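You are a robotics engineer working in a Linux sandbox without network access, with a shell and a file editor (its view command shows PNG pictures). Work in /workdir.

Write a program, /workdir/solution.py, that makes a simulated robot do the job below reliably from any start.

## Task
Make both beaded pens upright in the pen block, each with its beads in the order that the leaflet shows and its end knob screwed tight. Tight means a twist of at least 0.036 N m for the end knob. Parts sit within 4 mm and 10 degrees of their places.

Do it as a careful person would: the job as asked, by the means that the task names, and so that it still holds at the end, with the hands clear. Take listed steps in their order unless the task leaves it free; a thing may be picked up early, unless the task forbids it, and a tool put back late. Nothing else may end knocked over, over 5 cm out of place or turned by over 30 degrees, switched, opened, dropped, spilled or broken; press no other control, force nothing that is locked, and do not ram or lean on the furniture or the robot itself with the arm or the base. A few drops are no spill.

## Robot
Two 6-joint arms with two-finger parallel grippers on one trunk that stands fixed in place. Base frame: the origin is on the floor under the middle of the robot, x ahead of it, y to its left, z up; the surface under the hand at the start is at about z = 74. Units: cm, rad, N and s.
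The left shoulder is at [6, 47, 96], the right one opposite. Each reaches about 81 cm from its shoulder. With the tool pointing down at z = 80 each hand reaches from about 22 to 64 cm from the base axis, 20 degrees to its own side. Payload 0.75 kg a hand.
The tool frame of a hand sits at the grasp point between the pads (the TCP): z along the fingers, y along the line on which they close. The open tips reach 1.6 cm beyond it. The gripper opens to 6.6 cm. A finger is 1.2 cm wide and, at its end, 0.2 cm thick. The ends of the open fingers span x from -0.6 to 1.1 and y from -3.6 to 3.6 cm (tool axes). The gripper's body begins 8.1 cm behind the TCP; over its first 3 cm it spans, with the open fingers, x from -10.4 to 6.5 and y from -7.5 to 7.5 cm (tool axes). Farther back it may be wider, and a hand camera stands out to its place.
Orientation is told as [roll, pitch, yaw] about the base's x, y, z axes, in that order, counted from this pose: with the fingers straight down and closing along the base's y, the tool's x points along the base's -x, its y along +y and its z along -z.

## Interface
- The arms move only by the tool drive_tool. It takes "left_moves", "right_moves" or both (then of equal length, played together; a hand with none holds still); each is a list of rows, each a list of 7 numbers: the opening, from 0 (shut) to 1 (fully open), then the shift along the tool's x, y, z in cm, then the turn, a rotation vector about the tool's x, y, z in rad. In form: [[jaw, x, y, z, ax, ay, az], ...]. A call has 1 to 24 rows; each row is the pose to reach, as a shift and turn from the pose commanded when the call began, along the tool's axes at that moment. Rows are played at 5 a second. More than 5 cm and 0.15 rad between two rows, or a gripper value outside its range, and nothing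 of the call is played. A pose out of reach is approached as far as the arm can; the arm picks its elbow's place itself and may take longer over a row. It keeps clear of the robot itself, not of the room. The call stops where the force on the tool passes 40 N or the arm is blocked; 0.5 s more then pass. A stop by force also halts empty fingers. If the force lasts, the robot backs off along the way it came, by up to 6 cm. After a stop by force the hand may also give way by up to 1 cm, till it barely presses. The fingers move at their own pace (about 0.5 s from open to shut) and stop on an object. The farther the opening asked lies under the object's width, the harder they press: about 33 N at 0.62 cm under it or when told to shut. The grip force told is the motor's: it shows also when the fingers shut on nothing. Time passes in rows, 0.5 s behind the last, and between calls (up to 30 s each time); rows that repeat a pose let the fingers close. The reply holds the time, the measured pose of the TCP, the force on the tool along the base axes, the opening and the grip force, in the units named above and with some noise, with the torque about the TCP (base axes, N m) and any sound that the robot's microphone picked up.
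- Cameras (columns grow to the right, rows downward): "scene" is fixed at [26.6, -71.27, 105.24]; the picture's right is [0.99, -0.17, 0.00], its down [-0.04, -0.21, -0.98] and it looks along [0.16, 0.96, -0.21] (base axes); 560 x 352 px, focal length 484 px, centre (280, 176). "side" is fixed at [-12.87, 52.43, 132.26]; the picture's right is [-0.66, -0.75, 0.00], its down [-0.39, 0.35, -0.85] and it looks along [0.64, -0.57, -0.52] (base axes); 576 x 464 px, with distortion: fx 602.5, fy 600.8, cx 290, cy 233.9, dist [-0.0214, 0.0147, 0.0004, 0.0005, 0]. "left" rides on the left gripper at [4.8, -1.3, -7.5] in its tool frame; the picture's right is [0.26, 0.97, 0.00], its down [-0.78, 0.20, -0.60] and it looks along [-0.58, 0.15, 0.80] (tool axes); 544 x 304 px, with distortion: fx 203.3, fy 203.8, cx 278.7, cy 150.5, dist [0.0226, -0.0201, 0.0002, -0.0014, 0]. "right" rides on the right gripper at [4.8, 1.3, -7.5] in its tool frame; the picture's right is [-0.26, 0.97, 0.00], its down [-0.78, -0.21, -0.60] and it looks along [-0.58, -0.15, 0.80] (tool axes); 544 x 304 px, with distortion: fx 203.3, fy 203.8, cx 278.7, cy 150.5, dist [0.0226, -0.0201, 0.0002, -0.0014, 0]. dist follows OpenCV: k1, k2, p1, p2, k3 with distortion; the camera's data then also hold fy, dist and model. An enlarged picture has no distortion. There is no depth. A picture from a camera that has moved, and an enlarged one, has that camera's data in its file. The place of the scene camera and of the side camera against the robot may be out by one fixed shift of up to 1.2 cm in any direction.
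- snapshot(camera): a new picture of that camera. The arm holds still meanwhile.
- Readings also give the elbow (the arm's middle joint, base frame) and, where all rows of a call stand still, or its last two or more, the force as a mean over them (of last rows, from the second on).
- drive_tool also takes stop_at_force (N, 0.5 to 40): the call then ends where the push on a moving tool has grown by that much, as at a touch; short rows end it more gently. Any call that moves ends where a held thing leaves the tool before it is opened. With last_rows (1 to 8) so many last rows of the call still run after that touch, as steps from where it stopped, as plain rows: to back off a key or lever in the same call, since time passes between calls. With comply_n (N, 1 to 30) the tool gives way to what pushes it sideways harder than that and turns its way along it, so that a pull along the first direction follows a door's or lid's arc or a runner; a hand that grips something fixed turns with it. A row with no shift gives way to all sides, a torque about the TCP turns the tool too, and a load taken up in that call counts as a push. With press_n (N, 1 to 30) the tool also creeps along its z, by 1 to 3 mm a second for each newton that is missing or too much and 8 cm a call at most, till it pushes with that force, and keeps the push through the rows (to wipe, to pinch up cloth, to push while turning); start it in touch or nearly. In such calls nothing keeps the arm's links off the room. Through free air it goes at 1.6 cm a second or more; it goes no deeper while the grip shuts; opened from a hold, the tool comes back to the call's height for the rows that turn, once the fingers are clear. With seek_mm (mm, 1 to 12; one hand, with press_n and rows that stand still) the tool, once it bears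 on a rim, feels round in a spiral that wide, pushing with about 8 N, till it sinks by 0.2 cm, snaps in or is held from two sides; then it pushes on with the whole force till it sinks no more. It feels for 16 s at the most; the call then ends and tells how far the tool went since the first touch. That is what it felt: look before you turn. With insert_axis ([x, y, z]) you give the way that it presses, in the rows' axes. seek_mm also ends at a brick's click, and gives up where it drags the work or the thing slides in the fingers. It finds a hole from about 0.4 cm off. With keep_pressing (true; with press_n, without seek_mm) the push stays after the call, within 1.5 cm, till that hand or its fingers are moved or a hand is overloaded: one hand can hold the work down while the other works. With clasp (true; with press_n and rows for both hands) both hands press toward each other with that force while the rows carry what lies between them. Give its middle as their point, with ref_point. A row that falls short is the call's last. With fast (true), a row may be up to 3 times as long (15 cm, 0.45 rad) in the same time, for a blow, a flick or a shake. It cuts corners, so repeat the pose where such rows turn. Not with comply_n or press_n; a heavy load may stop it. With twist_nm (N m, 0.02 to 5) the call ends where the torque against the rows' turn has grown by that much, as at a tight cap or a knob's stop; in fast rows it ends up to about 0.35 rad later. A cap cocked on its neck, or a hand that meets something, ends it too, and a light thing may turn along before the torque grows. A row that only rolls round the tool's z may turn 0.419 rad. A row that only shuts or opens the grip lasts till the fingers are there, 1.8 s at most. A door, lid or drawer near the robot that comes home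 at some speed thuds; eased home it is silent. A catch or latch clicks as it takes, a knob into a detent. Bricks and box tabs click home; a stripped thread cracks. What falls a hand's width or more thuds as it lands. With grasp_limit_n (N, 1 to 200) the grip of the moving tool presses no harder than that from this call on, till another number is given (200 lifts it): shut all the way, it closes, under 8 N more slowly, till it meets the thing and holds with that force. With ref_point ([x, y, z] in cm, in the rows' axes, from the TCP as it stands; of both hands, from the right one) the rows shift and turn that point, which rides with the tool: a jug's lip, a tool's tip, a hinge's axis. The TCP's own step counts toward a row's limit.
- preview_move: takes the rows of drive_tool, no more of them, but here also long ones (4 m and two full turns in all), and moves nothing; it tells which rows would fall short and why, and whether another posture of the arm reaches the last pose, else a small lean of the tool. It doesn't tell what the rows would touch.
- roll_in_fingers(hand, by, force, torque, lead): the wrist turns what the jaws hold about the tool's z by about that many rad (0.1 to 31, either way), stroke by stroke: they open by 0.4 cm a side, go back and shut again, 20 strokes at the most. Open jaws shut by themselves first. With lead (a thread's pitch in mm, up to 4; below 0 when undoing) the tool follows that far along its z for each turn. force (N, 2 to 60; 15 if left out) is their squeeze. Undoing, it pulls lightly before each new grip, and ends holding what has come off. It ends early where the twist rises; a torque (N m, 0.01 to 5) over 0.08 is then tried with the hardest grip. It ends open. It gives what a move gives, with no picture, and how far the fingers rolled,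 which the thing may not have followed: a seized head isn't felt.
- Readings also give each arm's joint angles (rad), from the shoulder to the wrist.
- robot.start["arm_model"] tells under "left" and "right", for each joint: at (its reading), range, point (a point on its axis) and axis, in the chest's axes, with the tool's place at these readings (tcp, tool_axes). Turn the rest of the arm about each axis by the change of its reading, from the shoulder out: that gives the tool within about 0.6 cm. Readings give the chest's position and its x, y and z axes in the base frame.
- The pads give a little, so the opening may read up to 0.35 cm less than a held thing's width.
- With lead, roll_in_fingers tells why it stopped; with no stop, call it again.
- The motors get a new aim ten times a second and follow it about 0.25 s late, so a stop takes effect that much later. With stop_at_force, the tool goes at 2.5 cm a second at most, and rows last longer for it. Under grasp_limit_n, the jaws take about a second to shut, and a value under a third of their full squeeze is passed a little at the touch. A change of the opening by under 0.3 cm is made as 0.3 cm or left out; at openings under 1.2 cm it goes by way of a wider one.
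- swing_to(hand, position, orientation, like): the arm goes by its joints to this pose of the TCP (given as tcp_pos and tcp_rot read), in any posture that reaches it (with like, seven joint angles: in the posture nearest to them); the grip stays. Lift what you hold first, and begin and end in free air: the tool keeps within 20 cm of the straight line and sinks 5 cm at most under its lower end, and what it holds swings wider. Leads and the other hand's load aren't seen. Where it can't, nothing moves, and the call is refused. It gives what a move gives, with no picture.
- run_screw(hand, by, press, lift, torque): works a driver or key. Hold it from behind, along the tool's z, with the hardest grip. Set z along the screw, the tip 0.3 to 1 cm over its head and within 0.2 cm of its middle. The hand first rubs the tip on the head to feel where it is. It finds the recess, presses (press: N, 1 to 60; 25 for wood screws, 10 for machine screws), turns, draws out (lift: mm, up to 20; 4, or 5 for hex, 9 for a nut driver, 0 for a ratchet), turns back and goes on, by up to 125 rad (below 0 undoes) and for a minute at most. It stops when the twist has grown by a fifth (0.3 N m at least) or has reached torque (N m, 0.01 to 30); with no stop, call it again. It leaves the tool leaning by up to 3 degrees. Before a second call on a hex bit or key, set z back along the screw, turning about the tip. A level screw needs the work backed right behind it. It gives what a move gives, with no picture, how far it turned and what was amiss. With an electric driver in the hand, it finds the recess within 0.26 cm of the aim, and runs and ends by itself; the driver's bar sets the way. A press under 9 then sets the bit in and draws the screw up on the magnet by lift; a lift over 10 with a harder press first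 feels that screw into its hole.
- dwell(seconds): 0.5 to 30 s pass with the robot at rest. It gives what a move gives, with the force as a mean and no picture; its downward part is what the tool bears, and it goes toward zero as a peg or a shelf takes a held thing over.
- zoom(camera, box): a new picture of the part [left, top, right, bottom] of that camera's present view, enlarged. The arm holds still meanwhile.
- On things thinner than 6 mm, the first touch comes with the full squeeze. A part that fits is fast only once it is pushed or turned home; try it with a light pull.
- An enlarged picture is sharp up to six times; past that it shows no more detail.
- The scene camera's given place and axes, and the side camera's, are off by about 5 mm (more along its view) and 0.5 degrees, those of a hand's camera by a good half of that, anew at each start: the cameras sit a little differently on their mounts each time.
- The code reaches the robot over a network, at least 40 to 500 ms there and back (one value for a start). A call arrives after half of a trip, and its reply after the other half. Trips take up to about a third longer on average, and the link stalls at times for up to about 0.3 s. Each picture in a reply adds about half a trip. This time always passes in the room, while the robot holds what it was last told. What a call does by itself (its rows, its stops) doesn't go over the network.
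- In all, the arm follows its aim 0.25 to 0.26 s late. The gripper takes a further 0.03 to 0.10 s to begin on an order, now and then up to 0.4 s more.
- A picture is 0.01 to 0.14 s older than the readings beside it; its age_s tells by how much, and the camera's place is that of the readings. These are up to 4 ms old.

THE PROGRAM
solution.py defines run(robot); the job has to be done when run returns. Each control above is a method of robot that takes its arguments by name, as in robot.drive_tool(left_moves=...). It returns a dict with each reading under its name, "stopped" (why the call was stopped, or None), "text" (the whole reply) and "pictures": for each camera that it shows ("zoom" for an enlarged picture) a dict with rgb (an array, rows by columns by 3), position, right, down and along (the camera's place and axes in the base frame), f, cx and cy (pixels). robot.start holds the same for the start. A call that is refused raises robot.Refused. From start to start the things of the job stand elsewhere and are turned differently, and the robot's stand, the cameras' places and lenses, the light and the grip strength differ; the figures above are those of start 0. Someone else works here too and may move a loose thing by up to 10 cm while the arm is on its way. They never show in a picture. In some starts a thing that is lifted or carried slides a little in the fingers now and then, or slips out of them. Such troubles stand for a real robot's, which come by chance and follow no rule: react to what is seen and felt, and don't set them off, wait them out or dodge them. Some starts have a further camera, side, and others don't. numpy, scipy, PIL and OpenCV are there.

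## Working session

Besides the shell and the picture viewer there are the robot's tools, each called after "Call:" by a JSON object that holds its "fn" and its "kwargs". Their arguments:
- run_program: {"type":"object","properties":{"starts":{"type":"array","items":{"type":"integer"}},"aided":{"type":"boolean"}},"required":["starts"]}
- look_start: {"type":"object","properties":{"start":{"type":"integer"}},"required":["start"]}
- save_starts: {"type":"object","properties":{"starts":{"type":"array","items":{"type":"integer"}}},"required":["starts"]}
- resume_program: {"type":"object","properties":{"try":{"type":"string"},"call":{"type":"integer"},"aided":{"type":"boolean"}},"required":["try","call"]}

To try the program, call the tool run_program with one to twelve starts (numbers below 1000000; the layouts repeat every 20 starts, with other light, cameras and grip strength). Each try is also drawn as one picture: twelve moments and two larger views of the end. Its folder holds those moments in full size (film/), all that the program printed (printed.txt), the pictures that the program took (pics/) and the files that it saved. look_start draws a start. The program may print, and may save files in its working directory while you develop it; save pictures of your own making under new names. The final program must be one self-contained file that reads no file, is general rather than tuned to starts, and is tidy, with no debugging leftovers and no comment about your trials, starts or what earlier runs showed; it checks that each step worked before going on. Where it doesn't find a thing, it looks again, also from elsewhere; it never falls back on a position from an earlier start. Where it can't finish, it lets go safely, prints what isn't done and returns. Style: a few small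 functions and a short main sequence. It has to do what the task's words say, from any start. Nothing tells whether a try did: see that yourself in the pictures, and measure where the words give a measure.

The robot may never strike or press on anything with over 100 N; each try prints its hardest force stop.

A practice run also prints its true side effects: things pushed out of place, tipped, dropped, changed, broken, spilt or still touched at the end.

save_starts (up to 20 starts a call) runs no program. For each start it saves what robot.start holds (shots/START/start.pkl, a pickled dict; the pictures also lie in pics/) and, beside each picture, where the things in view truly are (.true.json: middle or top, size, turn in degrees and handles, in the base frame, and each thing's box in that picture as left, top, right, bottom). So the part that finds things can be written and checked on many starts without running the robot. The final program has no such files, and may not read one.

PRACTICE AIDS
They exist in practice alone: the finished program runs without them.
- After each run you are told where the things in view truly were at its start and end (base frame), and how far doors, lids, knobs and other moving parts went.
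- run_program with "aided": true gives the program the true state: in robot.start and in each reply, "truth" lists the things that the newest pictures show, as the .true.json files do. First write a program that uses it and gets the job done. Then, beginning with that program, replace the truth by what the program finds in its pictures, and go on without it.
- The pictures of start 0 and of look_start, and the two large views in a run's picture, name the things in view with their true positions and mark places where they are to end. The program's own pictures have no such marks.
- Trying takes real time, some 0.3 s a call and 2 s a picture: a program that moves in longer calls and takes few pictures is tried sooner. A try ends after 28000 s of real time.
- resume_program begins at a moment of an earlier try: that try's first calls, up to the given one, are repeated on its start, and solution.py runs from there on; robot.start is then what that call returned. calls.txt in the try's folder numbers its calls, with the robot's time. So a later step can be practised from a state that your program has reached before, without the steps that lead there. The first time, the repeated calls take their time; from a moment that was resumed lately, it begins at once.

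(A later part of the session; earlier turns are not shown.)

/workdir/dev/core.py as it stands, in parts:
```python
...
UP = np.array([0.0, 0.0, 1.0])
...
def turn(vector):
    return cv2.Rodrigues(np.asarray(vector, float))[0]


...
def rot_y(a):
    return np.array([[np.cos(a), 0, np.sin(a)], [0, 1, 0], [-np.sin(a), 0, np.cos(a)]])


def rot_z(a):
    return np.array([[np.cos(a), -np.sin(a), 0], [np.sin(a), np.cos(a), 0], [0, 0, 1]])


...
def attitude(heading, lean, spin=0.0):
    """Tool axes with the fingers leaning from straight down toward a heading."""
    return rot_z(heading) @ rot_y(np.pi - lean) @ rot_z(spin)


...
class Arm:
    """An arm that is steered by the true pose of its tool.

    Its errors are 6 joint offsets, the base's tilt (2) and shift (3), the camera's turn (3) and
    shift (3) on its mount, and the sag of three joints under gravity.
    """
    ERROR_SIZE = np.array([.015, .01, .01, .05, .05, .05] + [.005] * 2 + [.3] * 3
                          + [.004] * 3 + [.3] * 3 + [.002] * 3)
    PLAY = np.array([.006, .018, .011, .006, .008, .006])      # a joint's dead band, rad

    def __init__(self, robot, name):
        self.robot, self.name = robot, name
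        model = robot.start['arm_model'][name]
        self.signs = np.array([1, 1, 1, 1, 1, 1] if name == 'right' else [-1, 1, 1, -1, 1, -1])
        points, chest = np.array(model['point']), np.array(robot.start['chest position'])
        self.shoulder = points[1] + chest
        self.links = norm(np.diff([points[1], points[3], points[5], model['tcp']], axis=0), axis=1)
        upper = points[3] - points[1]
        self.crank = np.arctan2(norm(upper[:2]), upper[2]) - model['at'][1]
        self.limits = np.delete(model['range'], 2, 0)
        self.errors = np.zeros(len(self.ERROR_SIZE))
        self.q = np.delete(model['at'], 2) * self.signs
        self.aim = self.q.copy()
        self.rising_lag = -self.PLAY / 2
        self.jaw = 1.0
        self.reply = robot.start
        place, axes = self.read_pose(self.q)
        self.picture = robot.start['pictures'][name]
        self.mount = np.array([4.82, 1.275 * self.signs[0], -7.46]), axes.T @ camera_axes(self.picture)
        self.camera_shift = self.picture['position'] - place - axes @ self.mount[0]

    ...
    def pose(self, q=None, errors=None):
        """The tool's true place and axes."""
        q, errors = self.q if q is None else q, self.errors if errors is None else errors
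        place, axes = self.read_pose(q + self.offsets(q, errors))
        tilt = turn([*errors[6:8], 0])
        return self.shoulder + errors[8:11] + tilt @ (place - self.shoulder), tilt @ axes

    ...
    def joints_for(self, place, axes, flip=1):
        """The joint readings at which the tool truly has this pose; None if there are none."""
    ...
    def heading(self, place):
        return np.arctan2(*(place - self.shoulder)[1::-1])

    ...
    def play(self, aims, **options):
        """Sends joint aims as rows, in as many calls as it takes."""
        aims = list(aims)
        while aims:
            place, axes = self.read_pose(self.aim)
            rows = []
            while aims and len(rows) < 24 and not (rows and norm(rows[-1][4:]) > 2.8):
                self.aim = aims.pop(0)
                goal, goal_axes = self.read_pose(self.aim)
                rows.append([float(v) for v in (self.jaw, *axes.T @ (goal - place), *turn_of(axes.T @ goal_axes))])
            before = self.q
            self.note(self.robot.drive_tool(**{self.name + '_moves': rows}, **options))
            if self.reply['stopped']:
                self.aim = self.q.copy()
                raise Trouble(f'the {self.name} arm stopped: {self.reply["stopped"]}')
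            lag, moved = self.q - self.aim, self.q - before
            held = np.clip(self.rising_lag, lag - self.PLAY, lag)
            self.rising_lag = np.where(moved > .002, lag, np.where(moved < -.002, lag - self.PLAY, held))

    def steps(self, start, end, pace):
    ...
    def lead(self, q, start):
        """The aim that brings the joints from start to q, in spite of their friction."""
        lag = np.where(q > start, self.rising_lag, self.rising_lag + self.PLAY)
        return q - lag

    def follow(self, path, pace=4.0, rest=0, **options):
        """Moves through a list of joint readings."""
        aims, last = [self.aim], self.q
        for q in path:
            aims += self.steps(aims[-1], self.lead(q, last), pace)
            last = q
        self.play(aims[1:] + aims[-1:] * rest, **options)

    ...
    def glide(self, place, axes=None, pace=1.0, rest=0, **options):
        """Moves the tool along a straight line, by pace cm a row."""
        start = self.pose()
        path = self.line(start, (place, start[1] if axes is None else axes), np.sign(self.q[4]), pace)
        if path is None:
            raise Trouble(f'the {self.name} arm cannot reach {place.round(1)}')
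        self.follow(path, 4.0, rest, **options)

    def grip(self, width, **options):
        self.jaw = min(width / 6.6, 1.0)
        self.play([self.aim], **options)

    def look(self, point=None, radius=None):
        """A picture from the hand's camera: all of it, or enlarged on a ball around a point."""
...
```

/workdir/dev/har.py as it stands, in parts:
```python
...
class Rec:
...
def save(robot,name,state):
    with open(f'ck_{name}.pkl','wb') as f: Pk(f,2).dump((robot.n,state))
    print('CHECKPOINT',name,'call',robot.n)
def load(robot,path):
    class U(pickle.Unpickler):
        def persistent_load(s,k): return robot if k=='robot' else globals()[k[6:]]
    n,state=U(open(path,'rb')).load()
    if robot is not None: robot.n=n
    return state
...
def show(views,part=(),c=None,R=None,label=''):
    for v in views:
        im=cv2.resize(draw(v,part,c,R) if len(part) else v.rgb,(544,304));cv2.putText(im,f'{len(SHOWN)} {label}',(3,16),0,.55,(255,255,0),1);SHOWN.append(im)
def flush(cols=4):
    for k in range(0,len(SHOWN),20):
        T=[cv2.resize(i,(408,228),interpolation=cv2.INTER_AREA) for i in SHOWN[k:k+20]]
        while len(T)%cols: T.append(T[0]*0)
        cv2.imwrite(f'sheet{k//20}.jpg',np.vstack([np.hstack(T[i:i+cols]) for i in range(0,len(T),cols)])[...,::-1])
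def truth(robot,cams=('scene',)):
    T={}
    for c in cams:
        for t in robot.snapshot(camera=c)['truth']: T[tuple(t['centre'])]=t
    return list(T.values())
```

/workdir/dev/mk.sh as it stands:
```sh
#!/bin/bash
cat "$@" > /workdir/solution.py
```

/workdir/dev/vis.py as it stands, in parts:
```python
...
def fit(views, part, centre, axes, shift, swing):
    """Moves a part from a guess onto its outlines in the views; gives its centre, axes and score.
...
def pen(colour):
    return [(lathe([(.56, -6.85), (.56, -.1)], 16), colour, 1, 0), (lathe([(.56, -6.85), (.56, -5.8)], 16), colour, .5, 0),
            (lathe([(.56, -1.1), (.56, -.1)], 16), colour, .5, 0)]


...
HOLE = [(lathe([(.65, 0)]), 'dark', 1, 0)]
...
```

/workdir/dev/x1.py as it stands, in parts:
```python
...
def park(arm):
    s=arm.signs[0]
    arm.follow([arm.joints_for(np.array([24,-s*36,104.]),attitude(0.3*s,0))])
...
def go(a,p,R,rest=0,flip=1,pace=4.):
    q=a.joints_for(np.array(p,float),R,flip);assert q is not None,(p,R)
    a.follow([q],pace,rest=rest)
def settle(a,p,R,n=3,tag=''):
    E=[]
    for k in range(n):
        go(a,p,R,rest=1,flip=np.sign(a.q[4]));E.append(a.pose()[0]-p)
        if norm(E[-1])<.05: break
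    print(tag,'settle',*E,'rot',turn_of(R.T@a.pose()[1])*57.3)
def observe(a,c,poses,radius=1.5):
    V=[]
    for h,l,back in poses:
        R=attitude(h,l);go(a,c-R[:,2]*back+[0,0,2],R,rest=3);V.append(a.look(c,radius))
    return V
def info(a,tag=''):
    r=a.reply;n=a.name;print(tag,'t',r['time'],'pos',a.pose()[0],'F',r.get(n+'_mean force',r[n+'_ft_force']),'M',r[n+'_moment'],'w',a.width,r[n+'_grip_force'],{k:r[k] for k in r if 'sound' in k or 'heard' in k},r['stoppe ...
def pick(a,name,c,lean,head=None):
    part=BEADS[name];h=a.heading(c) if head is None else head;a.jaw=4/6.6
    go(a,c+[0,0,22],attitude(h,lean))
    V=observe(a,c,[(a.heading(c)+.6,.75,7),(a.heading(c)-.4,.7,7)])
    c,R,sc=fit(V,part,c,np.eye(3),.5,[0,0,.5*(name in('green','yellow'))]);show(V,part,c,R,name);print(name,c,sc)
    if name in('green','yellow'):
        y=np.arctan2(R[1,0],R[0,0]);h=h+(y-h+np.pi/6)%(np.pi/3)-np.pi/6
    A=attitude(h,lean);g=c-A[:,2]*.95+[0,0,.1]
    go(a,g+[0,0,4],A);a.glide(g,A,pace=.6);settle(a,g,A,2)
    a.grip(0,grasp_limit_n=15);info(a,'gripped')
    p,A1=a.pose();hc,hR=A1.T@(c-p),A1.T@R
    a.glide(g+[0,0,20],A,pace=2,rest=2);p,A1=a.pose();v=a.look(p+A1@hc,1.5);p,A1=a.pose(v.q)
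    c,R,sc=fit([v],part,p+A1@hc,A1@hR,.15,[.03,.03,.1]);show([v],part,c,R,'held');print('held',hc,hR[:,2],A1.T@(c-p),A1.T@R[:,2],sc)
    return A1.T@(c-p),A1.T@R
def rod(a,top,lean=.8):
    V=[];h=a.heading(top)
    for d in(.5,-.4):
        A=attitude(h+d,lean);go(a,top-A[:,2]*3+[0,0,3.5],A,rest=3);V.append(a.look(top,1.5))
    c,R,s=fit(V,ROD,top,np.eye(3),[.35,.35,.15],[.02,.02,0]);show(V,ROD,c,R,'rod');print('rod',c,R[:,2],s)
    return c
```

Call:
{"fn": "run_program", "kwargs": {"starts": [17], "aided": true}}

```text
start 17: the program ran to its end; ended at 158 s after 103 calls; force stops 0; side effects: none; picture: runs/017_start17/film.png
truly, at the start (base frame, cm): pen block middle [34.8, 3.9, 75.9], turned 5.0 degrees; round bead middle [55.5, 3.2, 74.7], turned 61.0 degrees; spacer bead middle [41.2, -13.1, 75.8], turned -92.0 degrees; large bead middle [45.6, 1.8, 75.0], turned -90.0 degrees; faceted bead middle [51.4, -9.6, 74.7], turned 158.0 degrees; round bead middle [32.1, -6.0, 74.7], turned 44.0 degrees; pen blank middle [44.4, 26.8, 76.2], turned -94.0 degrees; faceted bead middle [50.2, 0.9, 74.7], turned -138.0 degrees; round bead middle [46.2, -18.0, 76.1], turned 34.0 degrees; large bead middle [30.3, -15.1, 75.0], turned -58.0 degrees; spacer bead middle [51.2, -13.4, 75.8], turned -92.0 degrees; round bead middle [38.5, -2.6, 74.7], turned 98.0 degrees; pen blank middle [44.1, 21.2, 76.2], turned -94.0 degrees; end knob middle [44.4, 14.1, 74.7], turned 22.0 degrees; end knob middle [48.2, 2.0, 74.7], turned -87.0 degrees; pen rest middle [47.4, 23.8, 75.0], turned -94.0 degrees
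truly, at the end (base frame, cm): pen block middle [34.8, 3.9, 75.9], turned 5.0 degrees; round bead middle [55.5, 3.2, 74.7], turned 61.0 degrees; spacer bead middle [41.2, -13.1, 75.8], turned -92.0 degrees; large bead middle [45.6, 1.8, 75.0], turned -90.0 degrees; faceted bead middle [51.4, -9.6, 74.7], turned 158.0 degrees; round bead middle [32.1, -6.0, 74.7], turned 44.0 degrees; pen blank middle [44.4, 26.8, 76.2], turned -94.0 degrees; faceted bead middle [50.2, 0.9, 74.7], turned -138.0 degrees; round bead middle [46.2, -18.0, 76.1], turned 34.0 degrees; large bead middle [30.3, -15.1, 75.0], turned -58.0 degrees; spacer bead middle [51.2, -13.4, 75.8], turned -92.0 degrees; round bead middle [38.5, -2.6, 74.7], turned 98.0 degrees; pen blank middle [44.1, 21.2, 76.2], turned -94.0 degrees; end knob middle [44.4, 14.1, 74.7], turned 22.0 degrees; end knob middle [48.2, 2.0, 74.7], turned -87.0 degrees; leaflet middle [71.3, 9.2, 87.3], turned -87.0 degrees
822 3747 0.19478692906938
CHECKPOINT cal call 54
rows 1 1
[ 1.5  -0.21  4.81] [ -1.9  -0.7 -13.7   7.1  10.4  -5.1]
[ 0.83 -0.32  3.11] [-2.1 -1.4 -7.1  7.   5.2 -7.2]
[ 0.91 -0.23  4.32] [-1.9 -2.5 -9.2  7.1  7.9 -7.2]
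[ 1.15 -0.27  4.7 ] [ -2.   -2.2 -11.1   7.1   9.4  -7.2]
[ 0.62 -0.18  4.92] [-1.8 -4.1 -8.7  7.1  9.4 -7.2]
[0.4  0.06 4.72] [-1.4 -5.3 -5.6  7.2  6.5 -7.2]
[-0.1  -0.19  3.81] [-2.2 -5.5 -2.8  9.1  5.5 -9.2]
[-0.06 -0.1   4.41] [-2.  -6.3 -3.4  9.1  6.4 -9.3]
[ 0.36 -0.34  4.72] [-2.4 -6.  -4.4  9.1  5.4 -9.3]
[ 0.9  -0.09  3.52] [-2.  -2.5 -6.5  9.1  5.1 -9.3]
rows 4 1
[0.42 1.98 3.02] [ 2.8 -0.9 -9.   2.  10.2  2.9]
[0.57 1.73 4.33] [ 2.5 -2.8 -9.3  1.9  9.9  2.8]
[0.44 1.53 4.42] [ 2.1 -3.3 -8.9  2.1 10.4  2.8]
[0.61 1.42 4.01] [ 1.9 -2.3 -9.3  2.1 10.   2.8]
[0.39 1.44 2.94] [ 2.  -0.6 -9.8  2.1 12.2  2.8]
[1.16 1.34 4.51] [  1.8  -1.5 -12.1   2.1  11.2   2.8]
[1.18 1.5  5.41] [  2.1  -2.7 -13.    2.1  12.7   1.8]
[0.69 1.19 4.43] [ 1.6 -3.2 -9.1  2.  10.2  1.7]
[0.47 1.28 3.4 ] [ 1.7 -1.9 -8.6  2.1 10.8  1.7]
[0.87 1.18 4.43] [ 1.6 -3.  -9.4  2.1  9.7  1.7]
rows 1 0
[ 0.75 -1.7   4.53] [-3.5 -4.1 -6.3  3.1  4.5 -7.1]
[ 0.58 -1.61  4.92] [-3.4 -5.  -6.3  3.2  5.6 -7.2]
[ 0.58 -1.44  4.41] [-3.1 -4.4 -5.7  3.3  4.9 -7.2]
[ 0.61 -1.54  3.91] [-3.2 -4.3 -4.   3.2  2.5 -7.2]
[ 0.61 -1.52  4.8 ] [-3.2 -5.5 -4.8  3.3  3.8 -7.2]
[ 0.66 -1.83  3.83] [-2.6 -2.4 -8.3 -2.   8.7  8.8]
[ 0.22 -1.02  3.23] [-0.8 -3.5 -4.4 -4.1  5.8  8.8]
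[ 0.63 -0.85  5.02] [-0.9 -5.3 -6.4 -2.1  6.6  6.7]
[ 0.77 -0.52  4.23] [-0.8 -4.8 -3.9 -0.   2.   1.7]
[ 1.27 -0.42  4.52] [-0.7 -3.8 -6.4  0.   2.9  1.7]
rows 8 3
[0.94 1.48 4.43] [  2.5  -0.8 -13.5  -0.1  13.5   4.9]
[0.83 1.52 3.23] [  2.6  -0.1 -10.7  -0.1  10.4   4.8]
[-0.29  1.52  2.33] [ 2.5 -2.6 -4.2  0.2  8.   4.8]
[0.11 1.2  2.83] [ 2.  -1.8 -7.2  0.1 10.   4.8]
[-0.04  1.37  2.14] [ 2.3 -0.7 -7.4  0.1 11.2  4.8]
[0.59 1.06 3.22] [ 1.8 -0.9 -9.8  0.  11.2  4.8]
[0.52 1.15 3.63] [  1.9  -1.6 -10.1   0.1  12.3   4.8]
[0.65 1.04 3.24] [  1.7  -0.9 -10.    0.1  11.5   4.7]
[0.2  0.93 3.13] [ 1.6 -2.4 -7.1  0.  10.1  4.7]
[-0.28  1.17  2.33] [ 1.5 -2.5 -4.7  2.1  9.4  2.7]
[ 0.4  -0.42  0.57 -3.76  0.4   3.36]
```

```bash
cd /workdir && head -20 runs/017_start17/printed.txt
```

```text
822 3747 0.19478692906938
CHECKPOINT cal call 54
rows 1 1
[ 1.5  -0.21  4.81] [ -1.9  -0.7 -13.7   7.1  10.4  -5.1]
[ 0.83 -0.32  3.11] [-2.1 -1.4 -7.1  7.   5.2 -7.2]
[ 0.91 -0.23  4.32] [-1.9 -2.5 -9.2  7.1  7.9 -7.2]
[ 1.15 -0.27  4.7 ] [ -2.   -2.2 -11.1   7.1   9.4  -7.2]
[ 0.62 -0.18  4.92] [-1.8 -4.1 -8.7  7.1  9.4 -7.2]
[0.4  0.06 4.72] [-1.4 -5.3 -5.6  7.2  6.5 -7.2]
[-0.1  -0.19  3.81] [-2.2 -5.5 -2.8  9.1  5.5 -9.2]
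[-0.06 -0.1   4.41] [-2.  -6.3 -3.4  9.1  6.4 -9.3]
[ 0.36 -0.34  4.72] [-2.4 -6.  -4.4  9.1  5.4 -9.3]
[ 0.9  -0.09  3.52] [-2.  -2.5 -6.5  9.1  5.1 -9.3]
rows 4 1
[0.42 1.98 3.02] [ 2.8 -0.9 -9.   2.  10.2  2.9]
[0.57 1.73 4.33] [ 2.5 -2.8 -9.3  1.9  9.9  2.8]
[0.44 1.53 4.42] [ 2.1 -3.3 -8.9  2.1 10.4  2.8]
[0.61 1.42 4.01] [ 1.9 -2.3 -9.3  2.1 10.   2.8]
[0.39 1.44 2.94] [ 2.  -0.6 -9.8  2.1 12.2  2.8]
[1.16 1.34 4.51] [  1.8  -1.5 -12.1   2.1  11.2   2.8]
```

```bash
cd /workdir && python - <<'E'
s=open('/workdir/dev/core.py').read()
s=s.replace("PLAY = np.array([.006, .018, .011, .006, .008, .006])      # a joint's dead band, rad","PLAY = np.array([.0025, .011, .004, .002, .003, .002])     # half of each joint's dead band, rad")
s=s.replace("self.rising_lag = -self.PLAY / 2","self.sag = np.zeros(6)")
s=s.replace("""            held = np.clip(self.rising_lag, lag - self.PLAY, lag)
            self.rising_lag = np.where(moved > .002, lag, np.where(moved < -.002, lag - self.PLAY, held))
""","""            held = np.clip(self.sag, lag - self.PLAY, lag + self.PLAY)
            self.sag += .7 * (np.where(np.abs(moved) > .002, lag + np.sign(moved) * self.PLAY, held) - self.sag)
""")
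s=s.replace("""        lag = np.where(q > start, self.rising_lag, self.rising_lag + self.PLAY)
        return q - lag
""","""        return q - self.sag + self.PLAY * np.clip((q - start) / .0015, -1, 1)
""")
open('/workdir/dev/core.py','w').write(s)
E
cat > dev/e8.py <<'E'
def run(robot):
    robot=Rec(robot)
    S=load(robot,'/workdir/runs/017_start17/ck_cal.pkl');L,Rr=arms=S['arms']
    for a in arms: a.sag=np.zeros(6)
    for a,p,l,dh in((L,[48,4,93],.6,0),(L,[38,14,93],.1,0),(L,[55,-2,95],.8,.3),(Rr,[48,-4,93],.6,0),(Rr,[36,-12,90],.3,-.6),(Rr,[52,0,95],.75,.5)):
      for rep in range(2):
        p=np.array(p,float)+rep*.3;A=attitude(a.heading(p)+dh,l);H=rot_z(a.heading(p))
        J=lambda z:a.joints_for(p+[0,0,z],A)
        a.follow([a.joints_for(p+[-3,4-8*rep,6],A)]);a.follow([J(4),J(3)]);E=[]
        for z in(2,1.4,1.0,.7,.4,.1,-.2,-.5):
            a.follow([J(z)],rest=1);E.append(H.T@(a.pose()[0]-p-[0,0,z])*10)
        print(a.name,l);print(np.array(E).T.round(1))
      if p[0]>54: park(L)
E
dev/mk.sh dev/core.py dev/vis.py dev/har.py dev/x1.py dev/e8.py
```

```text
(no output)
```

Call:
{"fn": "resume_program", "kwargs": {"try": "runs/017_start17", "call": 54, "aided": true}}

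```text
start 17: the program crashed; ended at 137 s after 50 calls; force stops 0; side effects: none; picture: runs/018_start17/film.png
truly, at the start (base frame, cm): pen block middle [34.8, 3.9, 75.9], turned 5.0 degrees; round bead middle [55.5, 3.2, 74.7], turned 61.0 degrees; spacer bead middle [41.2, -13.1, 75.8], turned -92.0 degrees; large bead middle [45.6, 1.8, 75.0], turned -90.0 degrees; faceted bead middle [51.4, -9.6, 74.7], turned 158.0 degrees; round bead middle [32.1, -6.0, 74.7], turned 44.0 degrees; pen blank middle [44.4, 26.8, 76.2], turned -94.0 degrees; faceted bead middle [50.2, 0.9, 74.7], turned -138.0 degrees; round bead middle [46.2, -18.0, 76.1], turned 34.0 degrees; large bead middle [30.3, -15.1, 75.0], turned -58.0 degrees; spacer bead middle [51.2, -13.4, 75.8], turned -92.0 degrees; round bead middle [38.5, -2.6, 74.7], turned 98.0 degrees; pen blank middle [44.1, 21.2, 76.2], turned -94.0 degrees; end knob middle [44.4, 14.1, 74.7], turned 22.0 degrees; end knob middle [48.2, 2.0, 74.7], turned -87.0 degrees; pen rest middle [47.4, 23.8, 75.0], turned -94.0 degrees
truly, at the end (base frame, cm): pen block middle [34.8, 3.9, 75.9], turned 5.0 degrees; round bead middle [55.5, 3.2, 74.7], turned 61.0 degrees; spacer bead middle [41.2, -13.1, 75.8], turned -92.0 degrees; large bead middle [45.6, 1.8, 75.0], turned -90.0 degrees; faceted bead middle [51.4, -9.6, 74.7], turned 158.0 degrees; round bead middle [32.1, -6.0, 74.7], turned 44.0 degrees; pen blank middle [44.4, 26.8, 76.2], turned -94.0 degrees; faceted bead middle [50.2, 0.9, 74.7], turned -138.0 degrees; round bead middle [46.2, -18.0, 76.1], turned 34.0 degrees; large bead middle [30.3, -15.1, 75.0], turned -58.0 degrees; spacer bead middle [51.2, -13.4, 75.8],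 turned -92.0 degrees; round bead middle [38.5, -2.6, 74.7], turned 98.0 degrees; pen blank middle [44.1, 21.2, 76.2], turned -94.0 degrees; end knob middle [44.4, 14.1, 74.7], turned 22.0 degrees; end knob middle [48.2, 2.0, 74.7], turned -87.0 degrees; leaflet middle [71.3, 9.2, 87.3], turned -87.0 degrees
left 0.6
[[ 1.7  1.   0.2  0.2 -0.   0.2 -0.2 -0. ]
 [-0.2 -0.   0.5  0.2 -0.6 -0.9  1.3 -0. ]
 [ 0.6  0.1 -1.6  0.1  0.4  2.9  3.6  0.9]]
left 0.6
[[-0.3  0.2  0.3  0.6  0.5 -0.4 -0.4 -0.4]
 [-1.2  0.2  0.5 -0.   0.1 -0.7 -0.7 -0.8]
 [-4.1  1.3 -1.2 -0.7  2.  -1.1 -0.2 -0.6]]
left 0.1
[[-2.3 -0.  -0.  -0.4 -0.5 -0.9  0.3  0.3]
 [ 0.6  1.4 -0.6 -0.8  0.4 -0.  -0.8  0. ]
 [-1.1 -0.6 -0.3 -0.6 -0.9 -0.3 -0.5  0. ]]
left 0.1
[[-0.1  0.3  0.3  0.2 -0.1 -0.1  0.6 -0.2]
 [ 0.5  0.5  0.  -0.1  0.2 -0.2  0.4  0.1]
 [-5.9 -2.4 -1.8  0.4 -1.2  0.8  0.1 -0.4]]
left 0.8
[[-0.  -0.2 -0.   1.   0.8  0.2  0.3  0.1]
 [ 1.3  0.9  0.4 -0.5  1.1  0.7  0.3  0.1]
 [ 1.1  0.4 -3.9 -0.  -0.8  0.6  0.6  1.1]]
Traceback (most recent call last):
  File "solution.py", line 586, in run
    a.follow([a.joints_for(p+[-3,4-8*rep,6],A)]);a.follow([J(4),J(3)]);E=[]
    ~~~~~~~~^^^^^^^^^^^^^^^^^^^^^^^^^^^^^^^^^^^^
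  File "solution.py", line 191, in follow
    aims += self.steps(aims[-1], self.lead(q, last), pace)
                                 ~~~~~~~~~^^^^^^^^^
  File "solution.py", line 185, in lead
    return q - self.sag + self.PLAY * np.clip((q - start) / .0015, -1, 1)
           ~~^~~~~~~~~~
TypeError: unsupported operand type(s) for -: 'NoneType' and 'float'
```

```bash
cd /workdir && sed -i 's|np.clip((q - start) / .0015, -1, 1)$|np.clip((q - start) / .0018, -1, 1) ** 3|' dev/core.py && python - <<'E'
s=open('/workdir/dev/x1.py').read()
s=s.replace("A=attitude(h,lean);g=c-A[:,2]*.95+[0,0,.1]","A=attitude(h,lean);g=c-A@[gx,0,1.25 if name!='knob' else 1.1]")
s=s.replace("def pick(a,name,c,lean,head=None):","def pick(a,name,c,lean,head=None,gx=.35,looks=(.6,-.4)):")
s=s.replace("V=observe(a,c,[(a.heading(c)+.6,.75,7),(a.heading(c)-.4,.7,7)])","V=observe(a,c,[(a.heading(c)+d,lean+.1,7) for d in looks])")
s=s.replace("def rod(a,top,lean=.8):","def rod(a,top,lean=.7):").replace("for d in(.5,-.4):","for d in(.7,-.6):")
s+='''
def tr(robot,*w):
    for t in truth(robot,('side',)):
        if any(x in t['name'] for x in w) and t['centre'][2]>75.85 and t['tilt']!=90: print('   ',t)
'''
open('/workdir/dev/x1.py','w').write(s)
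E
cat > dev/e9.py <<'E'
def run(robot):
    robot=Rec(robot)
    try: main(robot)
    finally: flush()
def main(robot):
    S=load(robot,'/workdir/runs/017_start17/ck_cal.pkl');L,Rr=arms=S['arms'];T=S['T']
    for a in arms: a.sag=np.zeros(6)
    c=np.array([38.8,4.2,77.7])
    V=observe(L,c,[(-1.3,.1,7),(-.4,.5,7)],2)
    hole,R,sc=fit(V,HOLE,c,np.eye(3),.5,0);print('hole',hole,sc)
    t=max([t for t in T if t['name']=='pen blank'],key=lambda t:t['centre'][1]);y=np.radians(t['yaw']+90)
    c=np.array(t['centre']);R=rot_z(y)@rot_y(-np.pi/2)
    V=observe(L,c-3.5*R[:,2],[(-.8,.2,8),(.3,.4,8)],4.5)
    c,R,sc=fit(V,pen('pink'),c,R,.4,[.04,.04,0]);print('pen',c,R[:,2],sc)
    A=attitude(y,np.radians(30),np.pi);g=c-2.0*R[:,2]-A@[.3,0,.9]
    L.jaw=3/6.6
    go(L,g+[0,0,14],A);L.glide(g+[0,0,2],A);L.glide(g,A,pace=.5);settle(L,g,A,2)
    L.grip(0,grasp_limit_n=20)
    p,A1=L.pose();hc,hR=A1.T@(c-p),A1.T@R
    L.glide(g+[0,0,15],A,pace=2,rest=2);v=L.look();p,A1=L.pose(v.q)
    c,R,sc=fit([v],pen('pink'),p+A1@hc,A1@hR,.2,[.05,.05,0]);hc,hR=A1.T@(c-p),A1.T@R
    h=L.heading(hole)+.8
    z=hR[:,2];A=attitude(h,np.arccos(-z[2]));A=turn(np.cross(A@z,UP))@A
    tip=hc-8.15*z
    at=lambda dz:hole+[0,0,dz]-A@tip
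    L.glide(L.pose()[0]+[-4,0,6],pace=3)
    go(L,at(10),A);L.glide(at(2),A)
    for dz in(1.2,.6,0,-.8,-1.8,-2.8):
        L.glide(at(dz),A,pace=.5,rest=1);p,R=L.pose();info(L,f'{dz} {p+R@tip-hole}')
    L.grip(3);L.glide(L.pose()[0]-A[:,2]*5,A);L.glide(L.pose()[0]+[0,0,18],A,pace=3)
    top=hole+[0,0,13.25];park(L)
    hc,hR=pick(L,'knob',np.array([44.4,14.1,74.55]),0,head=-.1,gx=0.05,looks=(1.5,.5))
    top=rod(L,top,.3)
    A=attitude(L.heading(top),0);A=turn(np.cross(A@hR[:,2],UP))@A
    at=lambda dz:top+[0,0,dz+.68]-A@hc
    go(L,at(4),A);L.glide(at(2),A)
    B=attitude(Rr.heading(top),1.2);go(Rr,top-B[:,2]*9+[0,0,3],B,rest=2)
    for dz in(1.2,.7,.3,.3):
        L.glide(at(dz),A,pace=.5,rest=1);info(L,f'{dz} {L.pose()[0]-at(dz)}')
    show([Rr.look(top,1.5),L.look(top,1.5)]);tr(robot,'knob','pen')
    save(robot,'above',dict(arms=arms,top=top,held=(hc,hR),A=A,hole=hole))
    for dz in(0,-.3,-.6,-.9,-1.2):
        L.glide(at(dz),A,pace=.5,rest=2);info(L,f'{dz} {L.pose()[0]-at(dz)}');show([Rr.look(top,1.5)],label=dz)
    tr(robot,'knob','pen')
    save(robot,'on',dict(arms=arms,top=top,held=(hc,hR),A=A,hole=hole))
E
dev/mk.sh dev/core.py dev/vis.py dev/har.py dev/x1.py dev/e9.py
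```

```text
(no output)
```

Call:
{"fn": "resume_program", "kwargs": {"try": "runs/017_start17", "call": 54, "aided": true}}

```text
start 17: the program crashed; ended at 169 s after 49 calls; force stops 0; side effects: bp knob0 is still touched; picture: runs/019_start17/film.png
truly, at the start (base frame, cm): pen block middle [34.8, 3.9, 75.9], turned 5.0 degrees; round bead middle [55.5, 3.2, 74.7], turned 61.0 degrees; spacer bead middle [41.2, -13.1, 75.8], turned -92.0 degrees; large bead middle [45.6, 1.8, 75.0], turned -90.0 degrees; faceted bead middle [51.4, -9.6, 74.7], turned 158.0 degrees; round bead middle [32.1, -6.0, 74.7], turned 44.0 degrees; pen blank middle [44.4, 26.8, 76.2], turned -94.0 degrees; faceted bead middle [50.2, 0.9, 74.7], turned -138.0 degrees; round bead middle [46.2, -18.0, 76.1], turned 34.0 degrees; large bead middle [30.3, -15.1, 75.0], turned -58.0 degrees; spacer bead middle [51.2, -13.4, 75.8], turned -92.0 degrees; round bead middle [38.5, -2.6, 74.7], turned 98.0 degrees; pen blank middle [44.1, 21.2, 76.2], turned -94.0 degrees; end knob middle [44.4, 14.1, 74.7], turned 22.0 degrees; end knob middle [48.2, 2.0, 74.7], turned -87.0 degrees; pen rest middle [47.4, 23.8, 75.0], turned -94.0 degrees
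truly, at the end (base frame, cm): pen block middle [34.8, 3.9, 75.9], turned 5.0 degrees; round bead middle [55.5, 3.2, 74.7], turned 61.0 degrees; spacer bead middle [41.2, -13.1, 75.8], turned -92.0 degrees; large bead middle [45.6, 1.8, 75.0], turned -90.0 degrees; faceted bead middle [51.4, -9.6, 74.7], turned 158.0 degrees; round bead middle [32.1, -6.0, 74.7], turned 44.0 degrees; pen blank middle [38.7, 4.3, 82.7], turned 72.0 degrees; faceted bead middle [50.2, 0.9, 74.7], turned -138.0 degrees; round bead middle [46.2, -18.0, 76.1], turned 34.0 degrees; large bead middle [30.3, -15.1, 75.0], turned -58.0 degrees; spacer bead middle [51.2, -13.4, 75.8], turned -92.0 degrees; round bead middle [38.5, -2.6, 74.7], turned 98.0 degrees; pen blank middle [44.0, 21.3, 76.2], turned -94.0 degrees; end knob middle [38.6, 4.2, 93.7], turned -28.0 degrees; end knob middle [48.2, 2.0, 74.7], turned -87.0 degrees; bead board middle [46.2, -15.8, 74.9], turned -92.0 degrees
hole [38.74  4.31 77.84] 0.9109337329864502
pen [44.45 26.77 76.41] [-1.    0.07  0.02] 0.9103217199444771
 settle [-0.   -0.09 -0.03] [-0.13 -0.06 -0.11] rot [-0.17 -0.43 -0.14]
1.2 [0.07 0.03 1.29] t 125.6 pos [38.26  4.42 86.11] F [-0.2, 1.8, 3.9] M [-0.02, 0.03, -0.07] w 1.06 17.0 {} None
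0.6 [0.05 0.18 0.32] t 126.9 pos [38.25  4.52 85.14] F [-1.9, 4.4, 2.5] M [0.03, 0.11, -0.04] w 1.06 18.0 {} None
0 [0.08 0.07 0.02] t 128.0 pos [38.27  4.43 84.83] F [-2.6, 6.2, 2.5] M [0.0, 0.05, -0.09] w 1.06 17.3 {} None
-0.8 [ 0.02  0.16 -0.89] t 129.2 pos [38.22  4.5  83.93] F [-2.7, 7.4, 4.1] M [0.03, 0.12, -0.11] w 1.06 17.4 {} None
-1.8 [ 0.3  -0.1  -1.22] t 130.4 pos [38.4   4.22 83.59] F [-4.2, 7.4, 8.1] M [0.14, 0.26, -0.02] w 1.08 18.1 {} None
-2.8 [ 0.21  0.06 -2.86] t 132.5 pos [38.43  4.49 81.96] F [0.4, 2.6, 4.8] M [-0.11, -0.07, -0.09] w 1.06 17.1 {} None
knob [44.41 14.18 74.47] 0.508013715967536
 settle [ 0.25 -0.14  0.17] [ 0.21 -0.09  0.15] rot [ 0.3  -0.55  0.02]
gripped t 156.8 pos [44.64 14.29 75.71] F [0.89, 0.16, 5.5] M [0.25, 0.24, 0.0] w 1.16 14.6 {} None
held [ 0.23 -0.13  1.23] [-0. -0. -1.] [0.13 0.03 1.  ] [ 0.01  0.01 -1.  ] 0.6007966697216034
rod [38.68  4.26 90.72] [-0.  0.  1.] 0.5030382722616196
Traceback (most recent call last):
  File "solution.py", line 584, in run
    try: main(robot)
         ~~~~^^^^^^^
  File "solution.py", line 618, in main
    B=attitude(Rr.heading(top),1.2);go(Rr,top-B[:,2]*9+[0,0,3],B,rest=2)
                                    ~~^^^^^^^^^^^^^^^^^^^^^^^^^^^^^^^^^^
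  File "solution.py", line 543, in go
    q=a.joints_for(np.array(p,float),R,flip);assert q is not None,(p,R)
                                                    ^^^^^^^^^^^^^
AssertionError: (array([34.17, -2.81, 96.98]), array([[-0.19, -0.84,  0.5 ],
       [-0.31,  0.54,  0.79],
       [-0.93,  0.  , -0.36]]))
```

View /workdir/runs/019_start17/sheet0.jpg

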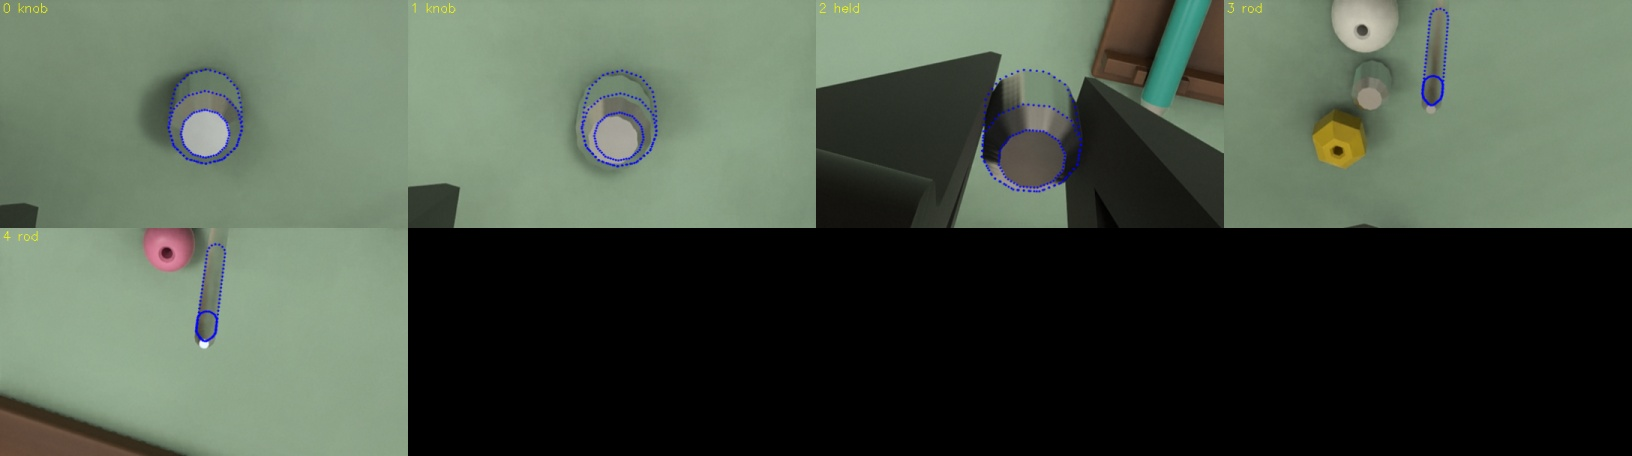

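```bash
cd /workdir && sed -i 's|^ROD = .*|ROD = [(lathe([(.15, -length), (.15, -.2), (.065, 0)], 12), None, 1, 0) for length in (2.5, .45)] + [(lathe([(.065, 0)], 12), None, .6, 1)]|' dev/vis.py && sed -i 's|B=attitude(Rr.heading(top),1.2);go(Rr,top-B\[:,2\]\*9+\[0,0,3\],B,rest=2)|B=attitude(Rr.heading(top),.8);go(Rr,top-B[:,2]*8+[0,0,-2],B,rest=2)|; s|top=hole+\[0,0,13.25\];park(L)|top=hole+[0,0,13.1];park(L);save(robot,"pen",dict(arms=arms,top=top,hole=hole))|; s|looks=(1.5,.5))|looks=(1.0,.0))|; s|top=rod(L,top,.3)|top=rod(L,top,.6)|' dev/e9.py && dev/mk.sh dev/core.py dev/vis.py dev/har.py dev/x1.py dev/e9.py
```

```text
(no output)
```

Call:
{"fn": "resume_program", "kwargs": {"try": "runs/017_start17", "call": 54, "aided": true}}

```text
start 17: the program ran to its end; ended at 187 s after 68 calls; force stops 0; side effects: bp knob0 is still touched; picture: runs/020_start17/film.png
truly, at the start (base frame, cm): pen block middle [34.8, 3.9, 75.9], turned 5.0 degrees; round bead middle [55.5, 3.2, 74.7], turned 61.0 degrees; spacer bead middle [41.2, -13.1, 75.8], turned -92.0 degrees; large bead middle [45.6, 1.8, 75.0], turned -90.0 degrees; faceted bead middle [51.4, -9.6, 74.7], turned 158.0 degrees; round bead middle [32.1, -6.0, 74.7], turned 44.0 degrees; pen blank middle [44.4, 26.8, 76.2], turned -94.0 degrees; faceted bead middle [50.2, 0.9, 74.7], turned -138.0 degrees; round bead middle [46.2, -18.0, 76.1], turned 34.0 degrees; large bead middle [30.3, -15.1, 75.0], turned -58.0 degrees; spacer bead middle [51.2, -13.4, 75.8], turned -92.0 degrees; round bead middle [38.5, -2.6, 74.7], turned 98.0 degrees; pen blank middle [44.1, 21.2, 76.2], turned -94.0 degrees; end knob middle [44.4, 14.1, 74.7], turned 22.0 degrees; end knob middle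 [48.2, 2.0, 74.7], turned -87.0 degrees; pen rest middle [47.4, 23.8, 75.0], turned -94.0 degrees
truly, at the end (base frame, cm): pen block middle [34.8, 3.9, 75.9], turned 5.0 degrees; round bead middle [55.5, 3.2, 74.7], turned 61.0 degrees; spacer bead middle [41.2, -13.1, 75.8], turned -92.0 degrees; large bead middle [45.6, 1.8, 75.0], turned -90.0 degrees; faceted bead middle [51.4, -9.6, 74.7], turned 158.0 degrees; round bead middle [32.1, -6.0, 74.7], turned 44.0 degrees; pen blank middle [38.6, 4.4, 82.7], turned 67.0 degrees; faceted bead middle [50.2, 0.9, 74.7], turned -138.0 degrees; round bead middle [46.2, -18.0, 76.1], turned 34.0 degrees; large bead middle [30.3, -15.1, 75.0], turned -58.0 degrees; spacer bead middle [51.2, -13.4, 75.8], turned -92.0 degrees; round bead middle [38.5, -2.6, 74.7], turned 98.0 degrees; pen blank middle [44.1, 21.2, 76.2], turned -94.0 degrees; end knob middle [38.6, 4.4, 91.4], turned -30.0 degrees; end knob middle [48.2, 2.0, 74.7], turned -87.0 degrees; bead board middle [46.2, -15.8, 74.9], turned -92.0 degrees
pos [38.08  4.32 83.  ] F [-4.1, 7.8, 3.5] M [0.12, -0.14, 0.13] w 1.06 17.7 {} None
-2.8 [-0.04 -0.01 -2.79] t 133.6 pos [38.1   4.36 81.93] F [-2.0, 5.3, 3.0] M [-0.04, 0.13, -0.06] w 1.06 17.1 {} None
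CHECKPOINT pen call 85
knob [44.47 14.15 74.45] 0.5271671395748854
 settle [0.04 0.05 0.17] [0.05 0.04 0.16] rot [-0.12  0.05  0.52]
gripped t 157.7 pos [44.73 14.28 75.71] F [-3.09, 3.4, 11.48] M [0.37, 0.3, 0.05] w 1.16 14.0 {} None
held [ 0.25 -0.15  1.26] [-0. -0. -1.] [0.24 0.02 1.03] [ 0.01  0.02 -1.  ] 0.6098116338253021
rod [38.73  4.28 90.96] [-0. -0.  1.] 0.7398848429322242
1.2 [ 0.05 -0.09  0.03] t 175.5 pos [38.89  3.97 93.9 ] F [4.8, -6.5, 3.9] M [0.26, 0.14, -0.03] w 1.16 14.0 {} None
0.7 [ 0.   -0.01  0.08] t 176.7 pos [38.85  4.04 93.45] F [3.3, -3.2, 1.6] M [0.02, 0.06, -0.03] w 1.16 13.8 {} None
0.3 [-0.04 -0.03  0.26] t 177.7 pos [38.81  4.03 93.23] F [1.3, -1.1, 3.8] M [0.22, 0.14, 0.01] w 1.16 13.7 {} None
0.3 [-0.08  0.01  0.07] t 178.7 pos [38.77  4.07 93.04] F [1.3, -2.6, 3.5] M [0.26, 0.13, 0.04] w 1.16 13.8 {} None
    {'name': 'pen block', 'centre': [34.8, 3.9, 75.9], 'size': [14.0, 6.6, 3.8], 'yaw': 5.0, 'tilt': 0, 'foot_top_z': [74.0, 77.8]}
    {'name': 'pen blank', 'centre': [38.7, 4.3, 82.7], 'size': [1.2, 1.2, 16.3], 'yaw': 69.0, 'tilt': 0, 'foot_top_z': [74.6, 90.9]}
    {'name': 'end knob', 'centre': [38.6, 4.4, 92.0], 'size': [1.3, 1.3, 1.4], 'yaw': -28.0, 'tilt': 1, 'foot_top_z': [91.3, 92.7]}
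CHECKPOINT above call 111
0 [-0.02 -0.04 -0.06] t 180.3 pos [38.83  4.01 92.61] F [2.17, -3.13, 3.41] M [0.15, 0.17, -0.06] w 1.16 14.4 {} None
-0.3 [-0.01 -0.04  0.03] t 181.6 pos [38.83  4.01 92.4 ] F [-0.68, -0.19, 5.93] M [-0.2, -0.17, -0.01] w 1.16 13.7 {} None
-0.6 [ 0.03 -0.1   0.32] t 182.9 pos [38.88  3.96 92.39] F [1.75, -2.56, 9.0] M [0.22, 0.19, 0.02] w 1.16 13.9 {} None
-0.9 [-0.   -0.05  0.1 ] t 184.5 pos [38.84  4.01 91.87] F [3.8, -4.79, 9.37] M [0.22, 0.21, -0.01] w 1.14 13.6 {} None
-1.2 [-0.07  0.06 -0.4 ] t 186.4 pos [38.77  4.12 91.07] F [-0.15, -0.27, 6.19] M [0.15, 0.1, 0.04] w 0.86 18.3 {} None
    {'name': 'pen block', 'centre': [34.8, 3.9, 75.9], 'size': [14.0, 6.6, 3.8], 'yaw': 5.0, 'tilt': 0, 'foot_top_z': [74.0, 77.8]}
    {'name': 'pen blank', 'centre': [38.6, 4.4, 82.7], 'size': [1.2, 1.2, 16.3], 'yaw': 67.0, 'tilt': 1, 'foot_top_z': [74.6, 90.9]}
    {'name': 'end knob', 'centre': [38.6, 4.4, 91.4], 'size': [1.3, 1.3, 1.4], 'yaw': -30.0, 'tilt': 1, 'foot_top_z': [90.7, 92.1]}
CHECKPOINT on call 122
```

View /workdir/runs/020_start17/sheet0.jpg

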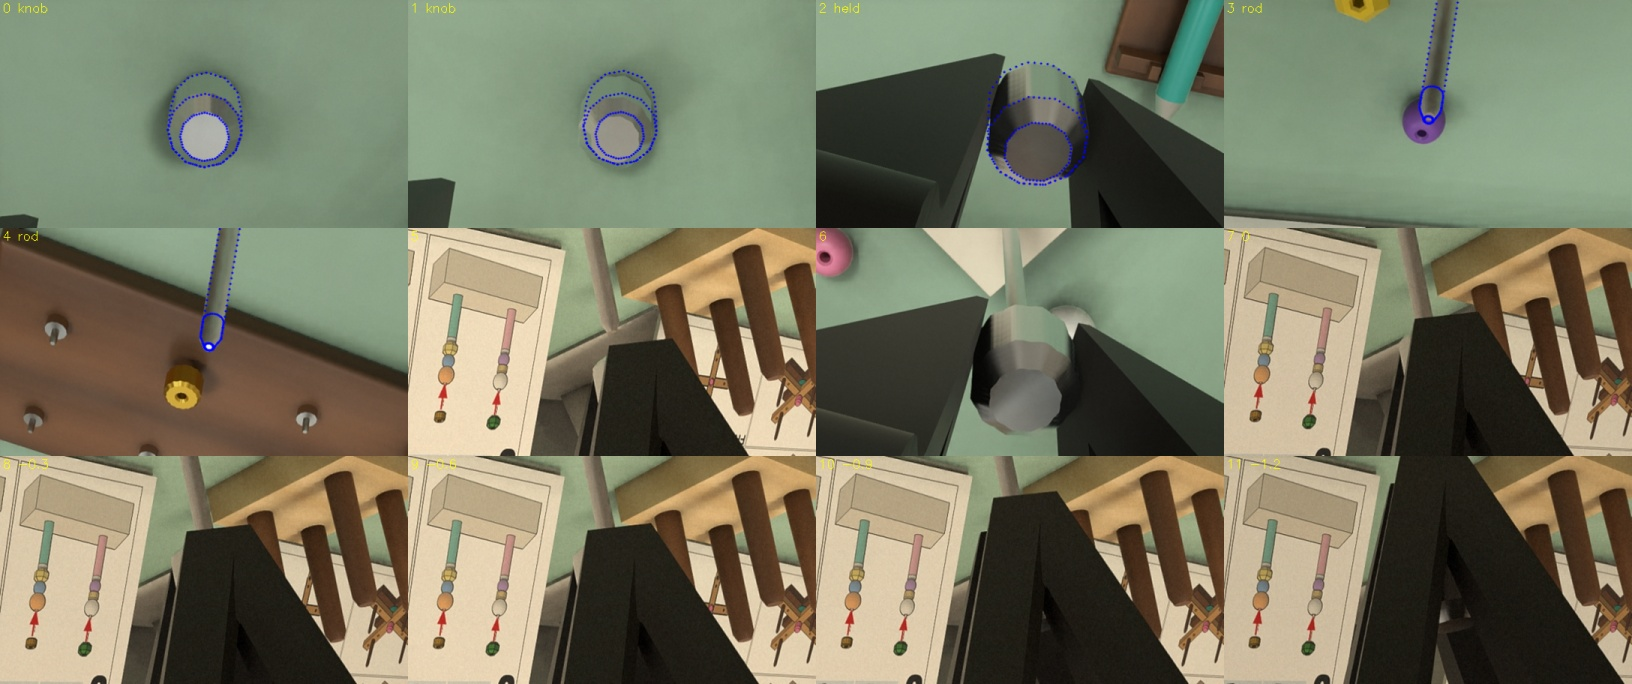

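```bash
cd /workdir && cat > dev/e10.py <<'E'
def run(robot):
    robot=Rec(robot)
    try: main(robot)
    finally: flush()
def main(robot):
    S=load(robot,'/workdir/runs/020_start17/ck_above.pkl');L,Rr=arms=S['arms'];top=S['top'];hc,hR=S['held'];A=S['A']
    at=lambda dz,a=0:(top+[0,0,dz+.68]-rot_z(a)@A@hc,rot_z(a)@A)
    def T():
        print('   ',[(t['name'][:5],t['centre'],t['yaw'],t['tilt']) for t in truth(robot,('side',)) if t['centre'][2]>80])
    sag=L.sag.copy()
    for dz in(0,-.25,-.4):
        L.sag=sag.copy();L.glide(*at(dz),pace=.5,rest=2);info(L,f'{dz}')
    T()
    for k in range(1,9):
        L.sag=sag.copy();L.follow([L.joints_for(*at(-.45-.02*k,-.4*k+d)) for d in(.3,.2,.1,0)],rest=1);info(L,f'turn {k}');T()
    print(L.reply['text'])
    save(robot,'turned',S)
E
dev/mk.sh dev/core.py dev/vis.py dev/har.py dev/x1.py dev/e10.py
```

```text
(no output)
```

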